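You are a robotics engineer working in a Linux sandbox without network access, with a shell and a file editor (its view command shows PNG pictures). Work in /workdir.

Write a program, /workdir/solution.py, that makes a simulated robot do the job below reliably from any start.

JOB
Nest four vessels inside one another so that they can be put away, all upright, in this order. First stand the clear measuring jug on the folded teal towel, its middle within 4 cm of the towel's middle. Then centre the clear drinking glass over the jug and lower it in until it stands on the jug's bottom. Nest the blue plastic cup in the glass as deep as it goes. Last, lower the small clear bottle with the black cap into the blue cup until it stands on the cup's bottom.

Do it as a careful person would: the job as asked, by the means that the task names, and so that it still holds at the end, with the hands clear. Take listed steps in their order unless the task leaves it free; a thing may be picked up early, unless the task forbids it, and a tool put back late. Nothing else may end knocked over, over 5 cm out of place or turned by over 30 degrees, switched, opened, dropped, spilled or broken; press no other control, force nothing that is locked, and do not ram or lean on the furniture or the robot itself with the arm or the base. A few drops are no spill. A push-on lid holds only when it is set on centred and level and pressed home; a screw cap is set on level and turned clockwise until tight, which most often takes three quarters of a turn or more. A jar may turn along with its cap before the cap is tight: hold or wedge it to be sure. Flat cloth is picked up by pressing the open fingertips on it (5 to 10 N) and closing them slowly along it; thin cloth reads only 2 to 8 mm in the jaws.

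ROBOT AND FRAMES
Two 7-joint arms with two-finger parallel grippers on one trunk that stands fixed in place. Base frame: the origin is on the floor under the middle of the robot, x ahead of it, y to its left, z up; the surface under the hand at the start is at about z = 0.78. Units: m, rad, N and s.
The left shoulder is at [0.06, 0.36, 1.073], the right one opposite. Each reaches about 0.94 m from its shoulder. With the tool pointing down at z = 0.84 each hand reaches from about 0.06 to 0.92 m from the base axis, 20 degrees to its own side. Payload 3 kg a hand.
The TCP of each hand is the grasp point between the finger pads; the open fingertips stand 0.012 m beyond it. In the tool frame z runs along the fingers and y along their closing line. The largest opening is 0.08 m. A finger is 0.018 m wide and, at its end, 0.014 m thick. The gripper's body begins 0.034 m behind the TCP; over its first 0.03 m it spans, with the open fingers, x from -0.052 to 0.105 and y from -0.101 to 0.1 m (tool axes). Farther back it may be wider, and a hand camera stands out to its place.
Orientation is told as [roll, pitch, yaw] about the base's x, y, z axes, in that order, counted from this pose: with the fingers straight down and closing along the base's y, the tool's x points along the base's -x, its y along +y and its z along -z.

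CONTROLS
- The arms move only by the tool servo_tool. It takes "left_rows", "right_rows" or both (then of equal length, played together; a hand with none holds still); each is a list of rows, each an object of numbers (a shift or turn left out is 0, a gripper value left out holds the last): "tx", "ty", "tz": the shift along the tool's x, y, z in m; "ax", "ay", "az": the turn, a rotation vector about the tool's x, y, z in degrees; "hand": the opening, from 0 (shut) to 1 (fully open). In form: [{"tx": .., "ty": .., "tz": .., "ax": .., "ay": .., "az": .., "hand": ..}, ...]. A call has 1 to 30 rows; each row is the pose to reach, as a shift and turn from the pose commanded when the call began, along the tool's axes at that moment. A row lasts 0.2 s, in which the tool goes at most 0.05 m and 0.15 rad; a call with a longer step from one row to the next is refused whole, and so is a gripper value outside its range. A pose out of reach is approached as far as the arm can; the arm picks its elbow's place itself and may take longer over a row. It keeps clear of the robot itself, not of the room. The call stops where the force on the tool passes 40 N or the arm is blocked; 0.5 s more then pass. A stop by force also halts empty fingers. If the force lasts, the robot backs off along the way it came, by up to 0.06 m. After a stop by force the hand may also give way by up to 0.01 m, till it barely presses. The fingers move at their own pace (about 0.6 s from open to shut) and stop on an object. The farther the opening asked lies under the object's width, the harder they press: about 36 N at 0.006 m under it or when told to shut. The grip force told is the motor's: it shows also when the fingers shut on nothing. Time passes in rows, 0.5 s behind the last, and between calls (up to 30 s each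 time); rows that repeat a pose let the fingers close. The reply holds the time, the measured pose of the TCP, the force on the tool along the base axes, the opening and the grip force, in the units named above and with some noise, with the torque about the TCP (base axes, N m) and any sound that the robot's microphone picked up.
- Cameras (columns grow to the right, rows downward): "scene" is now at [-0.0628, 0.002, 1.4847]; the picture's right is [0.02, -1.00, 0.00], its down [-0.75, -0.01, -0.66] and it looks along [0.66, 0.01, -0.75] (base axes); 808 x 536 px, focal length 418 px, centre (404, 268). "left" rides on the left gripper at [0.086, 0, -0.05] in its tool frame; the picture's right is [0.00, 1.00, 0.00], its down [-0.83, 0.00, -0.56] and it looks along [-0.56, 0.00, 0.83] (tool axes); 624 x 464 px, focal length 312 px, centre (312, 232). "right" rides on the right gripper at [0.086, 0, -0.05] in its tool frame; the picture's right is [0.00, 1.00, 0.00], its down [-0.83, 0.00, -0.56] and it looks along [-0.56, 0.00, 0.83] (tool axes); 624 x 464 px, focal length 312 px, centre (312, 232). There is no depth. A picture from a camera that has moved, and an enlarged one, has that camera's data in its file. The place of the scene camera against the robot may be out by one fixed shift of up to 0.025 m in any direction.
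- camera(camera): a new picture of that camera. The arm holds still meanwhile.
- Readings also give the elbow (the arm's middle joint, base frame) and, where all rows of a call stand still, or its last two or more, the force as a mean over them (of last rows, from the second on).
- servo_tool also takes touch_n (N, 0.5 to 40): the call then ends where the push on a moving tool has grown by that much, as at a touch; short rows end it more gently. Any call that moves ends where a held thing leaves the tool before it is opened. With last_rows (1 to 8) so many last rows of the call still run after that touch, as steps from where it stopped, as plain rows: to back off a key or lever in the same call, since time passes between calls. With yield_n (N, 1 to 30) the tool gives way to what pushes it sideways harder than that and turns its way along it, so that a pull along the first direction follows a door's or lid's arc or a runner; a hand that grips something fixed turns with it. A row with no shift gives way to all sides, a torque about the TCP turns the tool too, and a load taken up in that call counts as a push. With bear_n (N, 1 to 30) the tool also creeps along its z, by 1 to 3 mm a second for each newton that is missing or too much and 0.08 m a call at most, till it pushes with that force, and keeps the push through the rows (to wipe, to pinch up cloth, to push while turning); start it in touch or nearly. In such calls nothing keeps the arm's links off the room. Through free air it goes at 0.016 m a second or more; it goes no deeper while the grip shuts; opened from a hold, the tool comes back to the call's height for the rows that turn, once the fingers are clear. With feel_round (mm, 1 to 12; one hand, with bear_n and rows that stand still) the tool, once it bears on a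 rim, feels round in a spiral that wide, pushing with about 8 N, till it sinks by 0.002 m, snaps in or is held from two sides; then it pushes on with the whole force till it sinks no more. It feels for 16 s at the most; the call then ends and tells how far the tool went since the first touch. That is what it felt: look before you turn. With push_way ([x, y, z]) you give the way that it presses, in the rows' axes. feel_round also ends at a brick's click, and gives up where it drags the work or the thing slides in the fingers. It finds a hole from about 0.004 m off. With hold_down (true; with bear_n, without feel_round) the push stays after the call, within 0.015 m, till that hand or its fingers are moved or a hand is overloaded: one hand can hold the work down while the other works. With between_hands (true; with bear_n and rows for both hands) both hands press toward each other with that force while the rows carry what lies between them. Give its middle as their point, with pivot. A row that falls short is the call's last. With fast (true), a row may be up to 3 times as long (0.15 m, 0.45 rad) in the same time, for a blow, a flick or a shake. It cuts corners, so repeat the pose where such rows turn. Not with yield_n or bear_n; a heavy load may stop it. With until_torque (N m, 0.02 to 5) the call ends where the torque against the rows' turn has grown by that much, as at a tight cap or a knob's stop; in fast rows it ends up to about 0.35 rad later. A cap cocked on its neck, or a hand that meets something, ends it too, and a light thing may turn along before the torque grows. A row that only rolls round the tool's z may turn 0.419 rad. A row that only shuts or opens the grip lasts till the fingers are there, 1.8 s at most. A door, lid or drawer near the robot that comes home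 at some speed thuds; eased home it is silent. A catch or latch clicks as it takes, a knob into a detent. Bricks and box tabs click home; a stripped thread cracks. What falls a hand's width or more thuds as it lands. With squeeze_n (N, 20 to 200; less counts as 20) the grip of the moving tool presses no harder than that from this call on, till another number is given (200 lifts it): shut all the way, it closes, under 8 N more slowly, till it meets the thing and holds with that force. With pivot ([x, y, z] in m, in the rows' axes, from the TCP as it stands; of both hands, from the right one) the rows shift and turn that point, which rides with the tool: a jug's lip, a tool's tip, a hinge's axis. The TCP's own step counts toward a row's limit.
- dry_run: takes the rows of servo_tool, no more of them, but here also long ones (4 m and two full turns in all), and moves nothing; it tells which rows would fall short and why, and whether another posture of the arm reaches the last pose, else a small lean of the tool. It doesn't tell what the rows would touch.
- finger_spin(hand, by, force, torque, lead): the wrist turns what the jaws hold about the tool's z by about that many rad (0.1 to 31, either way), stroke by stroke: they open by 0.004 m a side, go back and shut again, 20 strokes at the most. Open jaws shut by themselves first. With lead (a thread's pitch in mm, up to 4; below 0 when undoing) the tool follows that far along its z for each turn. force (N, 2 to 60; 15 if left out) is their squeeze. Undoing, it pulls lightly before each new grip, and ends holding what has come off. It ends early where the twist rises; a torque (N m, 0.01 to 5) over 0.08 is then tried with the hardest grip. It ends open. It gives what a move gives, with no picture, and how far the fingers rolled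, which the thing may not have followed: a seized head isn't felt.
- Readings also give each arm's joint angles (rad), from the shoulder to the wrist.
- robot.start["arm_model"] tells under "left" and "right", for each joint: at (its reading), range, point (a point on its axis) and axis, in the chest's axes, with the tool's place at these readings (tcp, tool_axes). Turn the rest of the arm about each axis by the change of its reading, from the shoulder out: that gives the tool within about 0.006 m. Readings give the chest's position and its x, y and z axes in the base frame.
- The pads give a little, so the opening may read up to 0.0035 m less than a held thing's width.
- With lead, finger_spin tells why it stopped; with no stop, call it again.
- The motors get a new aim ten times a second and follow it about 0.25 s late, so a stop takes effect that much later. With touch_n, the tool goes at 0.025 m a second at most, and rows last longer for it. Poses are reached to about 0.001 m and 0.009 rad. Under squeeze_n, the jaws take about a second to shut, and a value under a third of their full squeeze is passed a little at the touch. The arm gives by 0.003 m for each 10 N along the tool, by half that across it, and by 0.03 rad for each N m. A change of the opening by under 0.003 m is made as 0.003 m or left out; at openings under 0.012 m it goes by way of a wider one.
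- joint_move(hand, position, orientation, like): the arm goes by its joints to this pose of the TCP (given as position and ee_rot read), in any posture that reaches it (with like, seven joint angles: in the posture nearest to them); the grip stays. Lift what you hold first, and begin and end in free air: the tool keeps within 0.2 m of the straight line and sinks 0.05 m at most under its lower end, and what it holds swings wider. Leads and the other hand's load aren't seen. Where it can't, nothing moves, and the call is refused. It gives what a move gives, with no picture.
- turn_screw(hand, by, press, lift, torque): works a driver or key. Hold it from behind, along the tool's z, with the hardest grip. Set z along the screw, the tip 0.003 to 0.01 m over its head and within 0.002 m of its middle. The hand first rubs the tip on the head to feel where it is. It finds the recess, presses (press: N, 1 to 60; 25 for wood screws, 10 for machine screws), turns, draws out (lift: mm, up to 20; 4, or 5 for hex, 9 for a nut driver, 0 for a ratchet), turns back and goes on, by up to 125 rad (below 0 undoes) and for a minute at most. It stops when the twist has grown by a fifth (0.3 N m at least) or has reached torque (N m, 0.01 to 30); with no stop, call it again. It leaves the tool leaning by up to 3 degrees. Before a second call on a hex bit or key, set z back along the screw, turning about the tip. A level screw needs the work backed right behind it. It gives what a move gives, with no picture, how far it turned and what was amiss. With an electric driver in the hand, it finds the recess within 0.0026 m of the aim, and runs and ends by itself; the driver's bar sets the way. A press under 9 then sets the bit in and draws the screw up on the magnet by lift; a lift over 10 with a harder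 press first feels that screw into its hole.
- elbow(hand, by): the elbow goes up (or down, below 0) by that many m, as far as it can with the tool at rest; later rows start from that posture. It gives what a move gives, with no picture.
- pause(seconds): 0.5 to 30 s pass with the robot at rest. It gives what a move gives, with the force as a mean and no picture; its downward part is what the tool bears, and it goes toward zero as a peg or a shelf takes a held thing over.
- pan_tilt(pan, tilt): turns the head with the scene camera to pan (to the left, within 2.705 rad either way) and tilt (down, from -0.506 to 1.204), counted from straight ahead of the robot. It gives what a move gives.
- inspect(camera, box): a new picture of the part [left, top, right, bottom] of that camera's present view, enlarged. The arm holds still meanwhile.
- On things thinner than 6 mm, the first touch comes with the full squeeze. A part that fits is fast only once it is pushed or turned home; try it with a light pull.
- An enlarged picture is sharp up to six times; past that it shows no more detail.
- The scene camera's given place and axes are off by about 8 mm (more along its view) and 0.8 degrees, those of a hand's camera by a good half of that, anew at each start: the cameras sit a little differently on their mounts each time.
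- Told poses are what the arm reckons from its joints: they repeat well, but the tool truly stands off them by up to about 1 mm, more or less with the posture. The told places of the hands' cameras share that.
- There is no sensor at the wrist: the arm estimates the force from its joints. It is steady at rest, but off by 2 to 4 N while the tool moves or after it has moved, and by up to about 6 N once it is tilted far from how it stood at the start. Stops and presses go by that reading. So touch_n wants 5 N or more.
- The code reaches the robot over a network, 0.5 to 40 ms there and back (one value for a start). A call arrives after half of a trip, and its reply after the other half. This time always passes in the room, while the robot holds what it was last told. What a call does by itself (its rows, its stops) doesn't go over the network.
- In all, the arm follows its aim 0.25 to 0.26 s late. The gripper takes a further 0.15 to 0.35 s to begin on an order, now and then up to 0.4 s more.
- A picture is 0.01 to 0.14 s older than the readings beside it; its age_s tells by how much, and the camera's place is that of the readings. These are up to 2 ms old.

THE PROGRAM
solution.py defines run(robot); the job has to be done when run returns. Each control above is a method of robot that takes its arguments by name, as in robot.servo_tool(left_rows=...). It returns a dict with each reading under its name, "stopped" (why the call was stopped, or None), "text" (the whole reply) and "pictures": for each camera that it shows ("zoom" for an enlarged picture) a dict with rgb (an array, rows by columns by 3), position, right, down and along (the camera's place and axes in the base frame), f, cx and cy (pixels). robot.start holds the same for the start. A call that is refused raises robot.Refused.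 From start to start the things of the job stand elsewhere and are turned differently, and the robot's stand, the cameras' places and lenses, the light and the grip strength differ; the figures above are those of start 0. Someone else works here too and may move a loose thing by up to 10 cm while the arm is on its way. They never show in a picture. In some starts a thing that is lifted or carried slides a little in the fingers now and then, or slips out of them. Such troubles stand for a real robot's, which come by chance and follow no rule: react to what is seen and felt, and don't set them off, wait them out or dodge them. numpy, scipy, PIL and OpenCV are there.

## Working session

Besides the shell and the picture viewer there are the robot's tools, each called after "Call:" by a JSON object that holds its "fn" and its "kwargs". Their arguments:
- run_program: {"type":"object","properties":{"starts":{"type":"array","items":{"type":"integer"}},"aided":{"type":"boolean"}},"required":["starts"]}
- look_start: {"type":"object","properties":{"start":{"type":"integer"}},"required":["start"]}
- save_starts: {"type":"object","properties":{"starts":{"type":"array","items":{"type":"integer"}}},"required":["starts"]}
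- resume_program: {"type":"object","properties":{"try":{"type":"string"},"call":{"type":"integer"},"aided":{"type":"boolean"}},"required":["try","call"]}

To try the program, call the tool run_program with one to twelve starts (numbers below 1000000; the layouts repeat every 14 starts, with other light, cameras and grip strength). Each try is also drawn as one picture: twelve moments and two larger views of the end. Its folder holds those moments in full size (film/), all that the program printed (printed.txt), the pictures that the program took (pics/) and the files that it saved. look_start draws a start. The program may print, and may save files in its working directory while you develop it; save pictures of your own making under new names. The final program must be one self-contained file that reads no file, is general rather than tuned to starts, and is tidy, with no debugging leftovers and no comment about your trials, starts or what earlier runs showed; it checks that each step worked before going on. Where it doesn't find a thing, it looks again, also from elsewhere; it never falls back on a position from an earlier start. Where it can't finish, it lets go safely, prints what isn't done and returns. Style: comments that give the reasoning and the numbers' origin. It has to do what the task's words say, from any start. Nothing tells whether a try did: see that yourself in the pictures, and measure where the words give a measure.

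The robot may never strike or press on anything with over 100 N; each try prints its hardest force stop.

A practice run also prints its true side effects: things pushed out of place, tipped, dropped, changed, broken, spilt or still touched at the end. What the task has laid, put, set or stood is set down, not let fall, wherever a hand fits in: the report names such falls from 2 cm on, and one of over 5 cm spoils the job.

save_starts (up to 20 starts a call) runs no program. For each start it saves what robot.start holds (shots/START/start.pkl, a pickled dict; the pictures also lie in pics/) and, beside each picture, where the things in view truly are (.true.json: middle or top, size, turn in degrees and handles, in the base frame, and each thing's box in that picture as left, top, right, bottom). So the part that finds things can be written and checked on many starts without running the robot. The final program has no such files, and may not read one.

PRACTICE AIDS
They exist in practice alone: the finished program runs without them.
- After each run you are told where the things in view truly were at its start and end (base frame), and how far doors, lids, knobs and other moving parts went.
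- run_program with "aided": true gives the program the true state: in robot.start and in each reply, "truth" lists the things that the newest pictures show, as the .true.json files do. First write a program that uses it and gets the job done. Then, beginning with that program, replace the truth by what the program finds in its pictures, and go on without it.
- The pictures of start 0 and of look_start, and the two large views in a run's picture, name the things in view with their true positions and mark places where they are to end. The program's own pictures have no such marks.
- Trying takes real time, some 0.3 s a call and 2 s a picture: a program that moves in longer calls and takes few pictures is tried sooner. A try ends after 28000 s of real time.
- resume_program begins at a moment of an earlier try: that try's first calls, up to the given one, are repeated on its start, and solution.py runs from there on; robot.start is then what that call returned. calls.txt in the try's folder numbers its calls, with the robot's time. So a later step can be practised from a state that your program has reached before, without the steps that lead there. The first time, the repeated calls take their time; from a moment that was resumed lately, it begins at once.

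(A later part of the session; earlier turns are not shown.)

```bash
cd /workdir && cut -c1-175 runs/009_start14/log.txt | sed -n '12,175p' | grep -v picture | sed -E 's/ F \[[^]]*\]//; s/tw 0 lean 0.0\/0.0 //'
```

```text
right go [0.62, -0.5, 1.16] err [0.1, 0.6, -0.1] tipz 1.1599 w 0.08 t 9.3 
   camera [-0.0025, -0.0004, -0.0068, -0.0006, -0.0042, 0.006]
   see jug 6 (0.25, 0.7) [0.6775, 0.4049, 0.925] score 0.63
   see glass 6 (0.25, 0.7) [0.8049, -0.3563, 0.91] score 0.68
   see cup 6 (0.25, 0.7) [0.6775, -0.4475, 0.88] score 0.97
   see bottle 6 (0.25, 0.7) [0.6607, -0.3512, 0.861] score 0.89
   see towel [0.662, 0.1403, 0.835] score 0.83
left go [0.6775, 0.4049, 1.035] err [0.6, 0.2, -0.4] tipz 1.0346 w 0.08 t 16.0 
   see jug 1 0.13 [0.6762, 0.404, 0.925] score 0.68
left go [0.6118, 0.3275, 1.085] err [-0.0, 0.4, -0.3] tipz 1.0847 w 0.08 t 17.3 
   handle 304
left go [0.6762, 0.404, 0.97] err [0.6, -0.2, 0.4] tipz 0.9704 w 0.08 t 18.6 
   see jug 1 0.02 [0.6756, 0.4032, 0.925] score 0.62
left fingers 0.02 -> 0.0202 t 20.0 
left go [0.6756, 0.4032, 0.937] err [0.1, -0.5, 0.5] tipz 0.9375 w 0.0202 t 20.9 
left go [0.6756, 0.4032, 0.883] err [0.3, -0.5, -0.0] tipz 0.8830 w 0.0202 t 23.6 
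   see jug 1 0.02 [0.6762, 0.4025, 0.925] score 0.65
left fingers 0.08 -> 0.0602 t 29.1 
left go [0.6756, 0.4032, 0.87] err [-0.9, 0.7, -1.9] tipz 0.9711 w 0.0602 t 30.5 
left go [0.651, 0.1393, 0.87] err [-0.2, -0.2, 1.0] tipz 0.9740 w 0.0602 t 32.8 
   see towel [0.6609, 0.1439, 0.835] score 0.62
left go [0.651, 0.1393, 0.827] err [0.1, 0.0, 8.3] tipz 0.9383 w 0.0602 t 36.3  (left hand): the force on the tool changed by as much as 
left fingers 0.02 -> 0.0203 t 38.2 
left go [0.6513, 0.1386, 0.9684] tw 0 lean -0.1/-0.1 err [-0.5, 0.1, -0.2] tipz 0.9682 w 0.0203 t 39.5 
left go [0.6508, 0.1387, 1.03] tw 0 lean -0.1/-0.1 err [-0.7, -0.1, 0.2] tipz 1.0302 w 0.0203 t 40.7 
left go [0.55, 0.42, 1.18] err [1.0, 0.5, -0.5] tipz 1.1795 w 0.0203 t 43.0 
left fingers 0.08 -> 0.0797 t 44.5 
right go [0.651, 0.1393, 1.03] err [1.5, -1.7, -3.5] tipz 1.0265 w 0.08 t 48.4 
right go [0.6489, 0.1093, 1.08] err [0.5, 1.5, -1.0] tipz 1.0790 w 0.08 t 50.1 
   see jug 2 0.02 [0.6514, 0.137, 0.98] score 0.52
   handle 280
   see towel [0.662, 0.1372, 0.835] score 0.77
right go [0.8049, -0.3563, 1.03] err [-0.0, 0.4, -1.0] tipz 1.0290 w 0.08 t 53.3 
   see glass 1 0.13 [0.8028, -0.3555, 0.91] score 0.85
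right go [0.8028, -0.3555, 0.955] err [-0.3, -1.2, -0.4] tipz 0.9546 w 0.08 t 54.4 
   see glass 1 0.02 [0.8027, -0.3556, 0.91] score 0.73
right fingers 0.015 -> 0.0146 t 55.8 
right go [0.8027, -0.3556, 0.922] err [0.2, -0.4, 0.5] tipz 0.9225 w 0.0146 t 56.7 
right go [0.8027, -0.3556, 0.894] err [-0.2, 0.4, -0.8] tipz 0.8932 w 0.0146 t 58.3 
   see glass 1 0.02 [0.8045, -0.3562, 0.91] score 0.58
right fingers 0.056 -> 0.051 t 63.9 
right go [0.8027, -0.3556, 1.002] err [-0.5, -0.8, -1.2] tipz 1.1148 w 0.051 t 66.0 
right go [0.6514, 0.137, 1.002] tw 0 lean 0.0/3.5 err [-0.1, -0.7, 1.3] tipz 1.1171 w 0.051 t 70.1 
   see jug 1 0.015 [0.6513, 0.1386, 0.98] score 0.52
right go [0.6514, 0.137, 0.873] err [-0.7, 0.9, -0.5] tipz 0.9865 w 0.051 t 75.9 
right go [0.6514, 0.137, 0.831] err [0.2, 0.5, 7.5] tipz 0.9525 w 0.051 t 79.3  (right hand): the force on the tool changed by as much a
right fingers 0.02 -> 0.0199 t 80.4 
right go [0.6516, 0.1375, 0.9825] tw -0 lean 0.3/0.3 err [-1.0, 0.5, 0.3] tipz 0.9828 w 0.0199 t 81.7 
right go [0.6506, 0.138, 1.03] tw -0 lean 0.3/0.3 err [0.3, -0.4, -1.0] tipz 1.0290 w 0.0199 t 82.6 
right go [0.6514, 0.137, 1.03] err [-0.1, 0.3, 0.4] tipz 1.0304 w 0.0199 t 83.3 
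right fingers 0.08 -> 0.08 t 85.0 
right go [0.6492, 0.1071, 1.08] err [-0.5, 0.6, -0.7] tipz 1.0793 w 0.08 t 86.0 
   see jug 2 0.02 [0.6514, 0.1374, 0.98] score 0.51
   handle 280
   see glass 2 0.025 [0.6529, 0.1378, 0.9694] score 0.68
   see glass 1 0.006 [0.6535, 0.1378, 0.969] score 0.67
right go [0.6775, -0.4475, 1.03] err [0.5, -1.0, 1.4] tipz 1.0314 w 0.08 t 89.7 
   see cup 1 0.13 [0.677, -0.4468, 0.88] score 0.95
right go [0.677, -0.4468, 0.925] err [0.3, 0.4, -0.1] tipz 0.9249 w 0.08 t 91.0 
   see cup 1 0.02 [0.677, -0.4466, 0.88] score 0.97
right fingers 0.015 -> 0.0151 t 92.3 
right go [0.677, -0.4466, 0.892] err [0.2, 0.6, -0.1] tipz 0.8919 w 0.0151 t 93.2 
right go [0.677, -0.4466, 0.871] err [0.0, 0.1, -0.4] tipz 0.8706 w 0.0151 t 94.6 
   see cup 1 0.02 [0.6777, -0.4468, 0.88] score 0.70
right fingers 0.042 -> 0.0371 t 100.1 
right go [0.677, -0.4466, 1.002] err [-1.2, 0.1, -0.1] tipz 1.0929 w 0.0371 t 102.2 
right go [0.6535, 0.1378, 1.002] tw 0 lean 0.0/3.0 err [-3.0, -0.5, 0.8] tipz 1.0937 w 0.0371 t 106.8 
   see jug 1 0.015 [0.6514, 0.138, 0.98] score 0.54
right go [0.6535, 0.1378, 0.884] err [-0.3, 0.2, -0.3] tipz 0.9747 w 0.0371 t 112.3 
right go [0.6535, 0.1378, 0.842] err [-0.1, 0.4, 10.0] tipz 0.9430 w 0.0371 t 115.4  (right hand): the force on the tool changed by as muc
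right fingers 0.02 -> 0.0202 t 116.5 
right go [0.6534, 0.1381, 0.9729] tw -0 lean -0.1/-0.1 err [-0.5, -0.3, -0.5] tipz 0.9724 w 0.0202 t 117.8 
right go [0.6529, 0.1378, 1.03] tw -0 lean -0.1/-0.1 err [0.1, -0.0, 0.4] tipz 1.0304 w 0.0202 t 118.7 
right go [0.6514, 0.1374, 1.03] err [-0.6, 0.5, 0.5] tipz 1.0305 w 0.0202 t 119.4 
right fingers 0.08 -> 0.08 t 121.0 
right go [0.6492, 0.1075, 1.08] err [-0.4, 0.6, 0.4] tipz 1.0804 w 0.08 t 121.9 
   see jug 2 0.02 [0.6513, 0.1377, 0.98] score 0.52
   handle 280
   see glass 2 0.025 [0.6538, 0.1385, 0.9691] score 0.71
   see glass 1 0.006 [0.6542, 0.1383, 0.969] score 0.74
   see cup 2 0.025 [0.654, 0.1384, 0.9479] score 0.94
   see cup 1 0.006 [0.6531, 0.1373, 0.95] score 0.92
right go [0.6607, -0.3512, 1.03] err [-1.4, -0.7, 2.4] tipz 1.0324 w 0.08 t 125.6 
   see bottle 1 0.13 [0.66, -0.3509, 0.861] score 0.95
right go [0.66, -0.3509, 0.906] err [0.2, -0.9, 0.4] tipz 0.9064 w 0.08 t 127.0 
   see bottle 1 0.02 [0.6601, -0.351, 0.861] score 0.96
right fingers 0.05 -> 0.0501 t 128.2 
right go [0.6601, -0.351, 0.873] err [-0.2, -0.1, 0.3] tipz 0.8733 w 0.0501 t 129.1 
right go [0.6601, -0.351, 0.853] err [-0.1, -0.2, -0.3] tipz 0.8527 w 0.0501 t 130.4 
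   see bottle 1 0.02 [0.6602, -0.3508, 0.861] score 0.90
right fingers 0.0 -> 0.0317 t 132.1 
right go [0.6601, -0.351, 1.002] err [0.3, -0.1, 0.0] tipz 1.0750 w 0.0317 t 134.2 
right go [0.6531, 0.1373, 1.002] tw 0 lean 0.0/2.0 err [-1.4, -1.1, 1.9] tipz 1.0768 w 0.0317 t 138.1 
   see jug 1 0.015 [0.6512, 0.138, 0.98] score 0.52
right go [0.6531, 0.1373, 0.888] err [-0.2, 0.4, 0.0] tipz 0.9610 w 0.0317 t 143.3 
right go [0.6531, 0.1373, 0.846] err [-0.2, 0.3, 19.4] tipz 0.9384 w 0.0317 t 146.2  (right hand): the force on the tool changed by as mu
right fingers 0.0357 -> 0.0321 t 147.3 
right fingers 0.02 -> 0.0317 t 148.4 
right fingers 0.0357 -> 0.0321 t 149.6 
right go [0.6527, 0.1377, 0.9684] tw -0 lean -0.1/-0.1 err [0.3, -0.2, -0.4] tipz 0.9680 w 0.0346 t 150.9 
right go [0.653, 0.1374, 1.03] tw -0 lean -0.1/-0.1 err [0.3, 0.2, -0.6] tipz 1.0294 w 0.0346 t 152.0 
right go [0.6513, 0.1377, 1.03] err [-0.5, -1.1, 0.4] tipz 1.0304 w 0.0346 t 152.8 
right fingers 0.08 -> 0.04 t 158.3 
right go [0.6492, 0.1077, 1.08] err [0.3, 0.9, -1.2] tipz 1.0788 w 0.04 t 159.3 
right fingers 0.08 -> 0.0402 t 160.0 
   see jug 2 0.02 [0.6513, 0.1373, 0.98] score 0.50
   handle 280
   see glass 2 0.025 None score 0.42
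right go [0.6542, 0.1383, 1.079] tw 0 lean 0.0/3.0 err [-0.5, 0.1, 0.0] tipz 1.0790 w 0.0402 t 161.5 
right fingers 0.08 -> 0.0403 t 162.2 
   see glass 1 0.13 [0.6527, 0.1366, 0.969] score 0.53
right go [0.6527, 0.1366, 1.014] err [0.2, 0.0, 0.7] tipz 1.0147 w 0.0403 t 163.3 
   see glass 1 0.02 None score 0.41
right go [0.6529, 0.1367, 1.03] tw 0 lean 0.3/0.3 err [0.2, 0.2, 0.7] tipz 1.0307 w 0.0403 t 165.0 
right go [0.6527, 0.1366, 1.079] tw 0 lean 0.0/2.5 err [-0.0, -0.2, -0.5] tipz 1.0785 w 0.0403 t 165.9 
right fingers 0.08 -> 0.0403 t 166.6 
   see glass 1 0.13 [0.6531, 0.1369, 0.969] score 0.53
right go [0.6531, 0.1369, 1.014] err [0.7, 0.4, 0.0] tipz 1.0140 w 0.0403 t 167.6 
   see glass 1 0.02 None score 0.40
right go [0.6538, 0.1373, 1.03] tw 0 lean 0.1/0.1 err [0.6, -0.3, -0.8] tipz 1.0292 w 0.0403 t 168.6 
right go [0.6531, 0.1369, 1.079] tw 0 lean 0.0/2.5 err [-0.6, 0.1, 0.3] tipz 1.0793 w 0.0403 t 169.5 
right fingers 0.08 -> 0.0403 t 170.2 
   see glass 1 0.13 [0.6532, 0.1368, 0.969] score 0.53
right go [0.6532, 0.1368, 1.014] err [0.2, -0.2, 0.3] tipz 1.0143 w 0.0404 t 171.3 
   see glass 1 0.02 None score 0.39
right go [0.6534, 0.1366, 1.03] tw 0 lean -0.0/0.0 err [0.0, -0.0, -1.0] tipz 1.0290 w 0.0404 t 172.2 
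right go [0.6532, 0.1368, 1.079] tw 0 lean 0.0/2.5 err [-0.0, 0.3, 0.9] tipz 1.0799 w 0.0404 t 173.2 
right fingers 0.08 -> 0.0404 t 173.9 
   see glass 1 0.13 [0.6526, 0.137, 0.969] score 0.56
right go [0.6526, 0.137, 1.014] err [-0.5, 0.7, 0.5] tipz 1.0145 w 0.0404 t 174.9 
```

View /workdir/runs/009_start14/film.png

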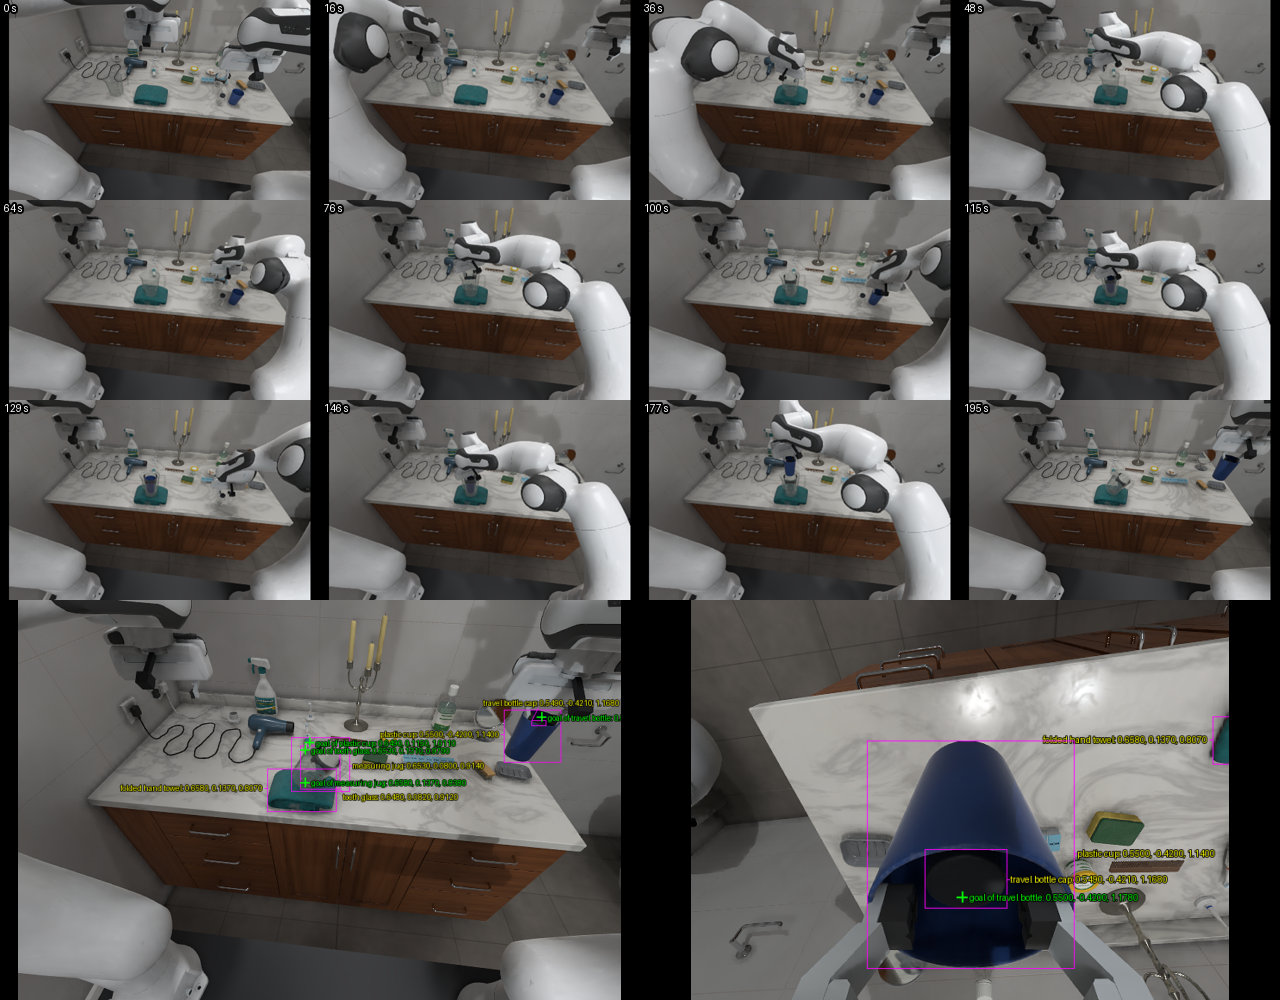

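```bash
cd /workdir && cat dev/part1.py
```

```text
"""Nest a measuring jug, a glass, a cup and a bottle on a folded towel.

The jug and the glass are wider than the jaws, and the cup has to vanish inside the
glass, so these three are held from within by spreading the fingers. That also centres
them on the hand. The bottle is pinched by its cap.

Everything is found with the hand cameras, by matching each vessel's known outline to
the edges in the pictures. Every vessel is looked at again just before it is taken, is
lowered by touch, and is measured where it stands before the next one is fetched.
"""
from dataclasses import dataclass

import cv2
import numpy as np
from scipy.optimize import least_squares
from scipy.spatial.transform import Rotation

UP = np.array([0.0, 0.0, 1.0])
COUNTER = 0.78                          # height of the work surface
TOWEL_SIZE = (0.238, 0.176, 0.055)      # length, width and thickness as it lies folded


@dataclass(frozen=True)
class Vessel:
    """A vessel's measures (m), how it looks and how it is held."""
    name: str
    height: float
    floor: float        # thickness of its bottom
    cone: tuple         # the part that is matched: length from the top, top and low radius
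    flanks: float       # weight of flanks and foot against the rim
    colour: str         # of its top as seen from above; "" for clear things
    match: float        # least score: midway between a true outline and marble or clutter
    depth: float        # how far the fingertips go below its top
    free: float         # opening at which the fingers pass without touching it
    grip: float         # opening asked for: about 9 mm past the wall for a full grip
    held: tuple         # openings that read while it is in the hand
    gap: float          # it counts as set down this near to the floor under it


# The jug is held by the fingers' wide roots, 4 mm short of the gripper's body. Glass and
# cup are held shallow enough for those roots to stay clear of the glass's rim. With the
# bottle, the roots meet that rim about 12 mm before it stands: no hand fits in any deeper.
JUG = Vessel("jug", 0.145, 0.004, (0.145, 0.0595, 0.0497), 1.5, "", 0.39,
             0.042, 0.02, 0.08, (0.053, 0.077), 0.004)
GLASS = Vessel("glass", 0.130, 0.011, (0.130, 0.043, 0.0316), 1.0, "", 0.46,
               0.016, 0.015, 0.056, (0.044, 0.0545), 0.004)
CUP = Vessel("cup", 0.100, 0.004, (0.100, 0.0357, 0.0285), 0.0, "blue", 0.55,
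             0.009, 0.015, 0.042, (0.030, 0.0405), 0.006)
BOTTLE = Vessel("bottle", 0.081, 0.0, (0.0135, 0.0161, 0.0165), 1.0, "black", 0.52,
                0.008, 0.05, 0.0, (0.026, 0.037), 0.018)
ORDER = (JUG, GLASS, CUP, BOTTLE)

# The jug's handle is two bars of oval section. Their ends, as (out from the axis, up from
# the rim), and the oval's half width and half thickness. The spout lies opposite.
HANDLE_BARS = (((0.063, -0.011), (0.088, -0.011)), ((0.0954, -0.035), (0.093, -0.100)))
HANDLE_OVAL = (0.0112, 0.006)
HANDLE_OUT, SPOUT_OUT = 0.101, 0.072


class Unfinished(Exception):
    """The job cannot be carried on."""


# ---------------------------------------------------------------------------- geometry

def turn(vector):
    return Rotation.from_rotvec(vector).as_matrix()


def toward(angle):
    """Level unit vectors at these angles from the base's x."""
    return np.stack([np.cos(angle), np.sin(angle), np.zeros_like(angle)], -1)


def bearing(start, end):
    return np.arctan2(end[1] - start[1], end[0] - start[0])


def degrees_between(a, b):
    return np.degrees(abs((a - b + np.pi) % (2 * np.pi) - np.pi))


def apart(a, b):
    """Distance as seen from above."""
    return np.linalg.norm((a - b)[:2])


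def at_height(point, z):
    return np.array([point[0], point[1], z])


def span(reach, step):
    count = round(reach / step)
    return np.arange(-count, count + 1) * step


def grid(*axes):
    return np.stack(np.meshgrid(*axes, indexing="ij"), -1).reshape(-1, len(axes))


# ------------------------------------------------------------------------------ vision

# The hand camera's told mount in the tool frame: place, and right / down / along as columns.
MOUNT_PLACE = np.array([0.0863, 0.0, -0.050])
MOUNT_AXES = Rotation.from_matrix(
    [[0, -0.8269, -0.5623], [1, 0, 0], [0, -0.5623, 0.8269]]).as_matrix()

# The four straight edges that the camera sees of a black finger pad: from, to, and the way
# out of the pad. Tool axes, with y counted from the pad's gripping face.
PAD_EDGES = np.array([
    [(0.0092, 0.003, 0.0094), (0.0092, 0.008, 0.0094), (0, 0, 1)],
    [(0.0092, 0.0094, 0.007), (0.0093, 0.0094, -0.004), (0, 1, 0)],
    [(0.0065, 0.008, -0.0062), (-0.0055, 0.0079, -0.0063), (0, 1, 0)],
    [(-0.0072, 0.002, -0.0063), (-0.0072, 0.007, -0.0063), (-1, 0, 0)]])
FULLY_OPEN = 0.08


def sample(image, pixels):
    """Interpolated values at an array of (column, row); 0 outside the image."""
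    flat = pixels.reshape(-1, 2).astype(np.float32)
    block = np.resize(flat, (len(flat) // 1024 + 1, 1024, 2))      # remap wants short sides
    values = cv2.remap(image, block, None, cv2.INTER_LINEAR).reshape(-1, *image.shape[2:])
    return values[:len(flat)].reshape(*pixels.shape[:-1], *image.shape[2:])


def camera_error(pictures):
    """How a hand camera truly sits: shift and turn in its own axes, or None if unsure.

    The mount may be a centimetre off, and the fingers fit the cup with under 2 mm to spare.
    Fitting the camera to its own open finger pads ties the pictures to the fingertips.
    """
    lens = pictures[0]
    greys = [cv2.GaussianBlur(p["rgb"].astype(np.float32).mean(2), (0, 0), 0.8) for p in pictures]
    edges = np.linspace(PAD_EDGES[:, 0], PAD_EDGES[:, 1], 10, axis=1) + [0, FULLY_OPEN / 2, 0]
    points = np.concatenate([edges, edges * [1, -1, 1]])
    outward = np.concatenate([PAD_EDGES[:, 2:], PAD_EDGES[:, 2:] * [1, -1, 1]])

    def pixels(shift, rotation=(0, 0, 0), of=points):
        seen = ((of - MOUNT_PLACE) @ MOUNT_AXES - shift) @ turn(rotation)
        return seen[..., :2] / seen[..., 2:] * lens["f"] + [lens["cx"] - 0.5, lens["cy"] - 0.5]

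    told = pixels(0)
    along = told[:, -1:] - told[:, :1]
    normal = along[..., ::-1] * [-1, 1] / np.linalg.norm(along, axis=-1, keepdims=True)
    side = np.sum((pixels(0, of=points + 0.001 * outward) - told) * normal, -1, keepdims=True)
    normal = normal * np.sign(side)

    # First the shift at which the pads are darkest against what lies 2.5 px outside them.
    shifts = grid(span(0.009, 0.00075), span(0.012, 0.00075), span(0.021, 0.0015))
    tried, step = pixels(shifts[:, None, None], of=points[:, ::3]), 2.5 * normal[:, ::3]
    contrast = np.mean([
        np.clip(np.log((sample(grey, tried + step) + 10) / (sample(grey, tried - step) + 10)),
                -0.5, 0.5).mean((1, 2)) for grey in greys], 0)
    error = np.r_[shifts[contrast.argmax()], 0, 0, 0]

    # Then snap to the steepest rise across each edge and fit shift and turn to those points.
    for reach in (4, 2):
        steps, now = span(reach, 0.1), pixels(error[:3], error[3:])
        lines, step = now[:, :, None] + normal[:, :, None] * steps[:, None], 0.7 * normal[:, :, None]
        rise = np.array([sample(grey, lines + step) - sample(grey, lines - step) for grey in greys])
        found, clear = now + normal * steps[rise.argmax(-1)][..., None], rise.max(-1) > 6

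        def misses(trial):
            return np.sum((pixels(trial[:3], trial[3:]) - found) * normal, -1)[clear]

        # The turn is known to be about 0.006 rad at most, which steadies the fit.
        error = least_squares(lambda trial: np.r_[misses(trial), trial[3:] / 0.006], error,
                              loss="soft_l1", f_scale=0.3, x_scale=1e-3).x
    good = contrast.max() > 0.3 and clear.mean() > 0.6 and np.median(abs(misses(error))) < 0.6
    return error if good else None


class View:
    """A picture with its camera's corrected pose, its edge directions and colour masks."""

    def __init__(self, picture, error):
        axes = np.transpose([picture["right"], picture["down"], picture["along"]])
        told = Rotation.from_matrix(axes).as_matrix()
        self.place = picture["position"] + told @ error[:3]
        self.axes = told @ turn(error[3:])
        self.focal = picture["f"]
        self.centre = np.array([picture["cx"], picture["cy"]]) - 0.5
        rgb = cv2.GaussianBlur(picture["rgb"].astype(np.float32), (0, 0), 1.0)

        # Clear plastic shows only a few grey levels, so an edge counts by its direction
        # (as cos and sin of twice its angle), in full once it is well above the grain.
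        light = np.log(rgb + 25)
        gx, gy = cv2.Sobel(light, -1, 1, 0), cv2.Sobel(light, -1, 0, 1)
        xx, xy, yy = (gx * gx).mean(2), (gx * gy).mean(2), (gy * gy).mean(2)
        scale = xx + yy + 4 * np.median(xx + yy) + 1e-5
        self.edges = np.dstack([(xx - yy) / scale, 2 * xy / scale, np.ones_like(xx)])

        # The bright half of a picture is mostly white marble: it gives the colour cast.
        grey = rgb.mean(2)
        white = np.median(rgb[grey >= np.median(grey)], axis=0)
        r, g, b = np.moveaxis((rgb + 3) / (white + 3), 2, 0)
        masks = {"teal": (g + b > 2.24 * r) & (b > 0.9 * g) & (b < 1.14 * g),
                 "blue": (b > 1.5 * r) & (b > 1.3 * g),
                 "black": (g < 0.65) & (b < 1.4 * r)}
        self.masks = {name: mask.astype(np.float32) for name, mask in masks.items()}

    def pixels(self, points):
        seen = (points - self.place) @ self.axes
        return seen[..., :2] / np.maximum(seen[..., 2:], 0.005) * self.focal + self.centre

    def support(self, points, tangents):
        """For points of a curve: is there an edge along it (-1 to 1), and are they in view."""
        at = self.pixels(points)
        du, dv = np.moveaxis(self.pixels(points + 0.001 * tangents) - at, -1, 0)
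        cos, sin, in_view = np.moveaxis(sample(self.edges, at), -1, 0)
        return (cos * (dv * dv - du * du) - sin * 2 * du * dv) / (du * du + dv * dv + 1e-9), in_view


def outline(view, vessel, tops, count):
    """Points and tangents of the outline for each of these top middles.

    It is the rim, the near arc of the foot and the two flanks along which the view grazes.
    """
    length, rim, foot = vessel.cone
    away = view.place - tops
    radius_at_camera = rim + (rim - foot) / length * away[:, 2:]
    distance = np.linalg.norm(away[:, :2], axis=1, keepdims=True)
    graze = np.arccos(np.clip(radius_at_camera / (distance + 1e-9), -1, 1))
    few = count // 4
    ring, flank = np.arange(count) * 2 * np.pi / count, np.linspace(0.1, 0.9, few)
    angles = np.concatenate([ring + 0 * graze, graze * np.linspace(-1, 1, few),
                             graze + 0 * flank, -graze + 0 * flank], 1)
    out = toward(np.arctan2(away[:, 1:2], away[:, :1]) + angles)
    wall = out * (foot - rim) - UP * length
    points = tops[:, None] + out * rim + wall * np.r_[0 * ring, np.ones(few), flank, flank][:, None]
    return points, np.concatenate([np.cross(UP, out[:, :-2 * few]), wall[:, -2 * few:] / length], 1)


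def scores(views, vessel, tops, count):
    """How well the vessel, upright with its top at each of these places, explains the views."""
    if len(tops) > 3000:
        return np.concatenate([scores(views, vessel, half, count) for half in np.array_split(tops, 2)])
    weights = np.r_[np.ones(count), np.full(count // 4 * 3, vessel.flanks)]
    inside = tops[:, None] + 0.7 * vessel.cone[1] * toward(np.arange(8) * np.pi / 4)
    total = seen = coloured = 0.0
    for view in views:
        support, in_view = view.support(*outline(view, vessel, tops, count))
        total, seen = total + support @ weights, seen + in_view @ weights
        if vessel.colour:
            share = sample(view.masks[vessel.colour], view.pixels(inside)).mean(1)
            coloured = np.maximum(coloured, share)
    # A sliver at a picture's border must not score as well as a whole outline.
    score = total / np.maximum(seen, 0.6 * min(len(views), 3) * weights.sum())
    return score * (np.minimum(coloured / 0.4, 1) if vessel.colour else 1)


def peak(places, values):
    """Middle of the best values: a rim has two close edges, which flatten the maximum."""
    weights = np.maximum(values - 0.75 * values.max(), 0) ** 2 + 1e-12
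    return weights @ places / weights.sum()


def locate(views, vessel, around, reach, rise=0.0, hidden=0.0):
    """The middle of the vessel's top, or None if the views don't show it.

    It is sought within `reach` (one value, or x and y) and `rise` of `around`.
    `hidden` is the share of its outline that the hand or its load may cover.
    """
    # Steps of 3 px at the vessel's distance cannot jump over an edge.
    step = 3 * min(np.linalg.norm(v.place - around) / v.focal for v in views)
    reach_x, reach_y = np.broadcast_to(reach, 2)
    tops = around + grid(span(reach_x, step), span(reach_y, step), span(rise, 2 * step))
    best = tops[scores(views, vessel, tops, 24).argmax()]
    # Height is hardest to tell along the line of sight, so the fine search runs along it.
    sight = (views[0].place - best) / (views[0].place - best)[2]
    fine = grid(span(1.7 * step, step / 4), span(1.7 * step, step / 4),
                span(5 * step if rise else 0, step / 2))
    tops = best + fine * [1, 1, 0] + fine[:, 2:] * sight
    values = scores(views, vessel, tops, 96)
    LAST[:] = [values.max()]
    return peak(tops, values) if values.max() > vessel.match * (1 - hidden) else None


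def handle_direction(views, top):
    """The angle at which the jug's handle stands out."""
    angles = np.radians(np.arange(0.0, 360.0))
    out = toward(angles)[:, None]
    across, score = np.cross(UP, out), 0
    wide, thick = HANDLE_OVAL
    for ends in HANDLE_BARS:
        line = np.linspace(*ends, 10)
        points = top + out * line[:, :1] + UP * line[:, 1:]
        along = (points[:, -1:] - points[:, :1]) / np.linalg.norm(line[-1] - line[0])
        flat = np.cross(along, across)
        for view in views:
            # The bar's outline is where its oval reaches farthest across the line of sight.
            normal = np.cross(along, points - view.place)
            a, b = wide * np.sum(normal * across, -1), thick * np.sum(normal * flat, -1)
            way = np.arctan2(b, a)[..., None]
            edge = wide * np.cos(way) * across + thick * np.sin(way) * flat
            for side in (1, -1):
                score = score + view.support(points + side * edge, along)[0].sum(1)
    return angles[score.argmax()]


def locate_towel(views, around, reach):
    """The middle of the towel's top, or None: where a rectangle of its size covers most teal."""
    cell = 0.003
    length, width, thickness = TOWEL_SIZE
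    xs, ys = (span(r + 0.15, cell) for r in np.broadcast_to(reach, 2))
    # On the level of half its thickness, its near and far sides stand out equally.
    places = (at_height(around, COUNTER + thickness / 2) + grid(xs, ys, [0])).reshape(len(xs), -1, 3)
    votes = [sample(2 * view.masks["teal"] - 1, view.pixels(places)) for view in views]
    teal = np.sum(votes, 0) / np.maximum(np.sum(np.abs(votes), 0), 1)
    teal = cv2.GaussianBlur(teal, (0, 0), 0.008 / cell)
    x, y = np.meshgrid(span(0.15, cell), span(0.15, cell), indexing="ij")
    cover = -1
    for angle in np.radians(np.arange(0, 180, 4)):
        box = ((abs(x * np.cos(angle) + y * np.sin(angle)) < length / 2)
               & (abs(y * np.cos(angle) - x * np.sin(angle)) < width / 2)).astype(np.float32)
        cover = np.maximum(cover, cv2.filter2D(teal, -1, box / box.sum(), borderType=cv2.BORDER_CONSTANT))
    LAST[:] = [cover.max()]
    if cover.max() < 0.45:
        return None
    return at_height(places[cover > cover.max() - 0.01].mean(0), COUNTER + thickness)
LAST = []
```

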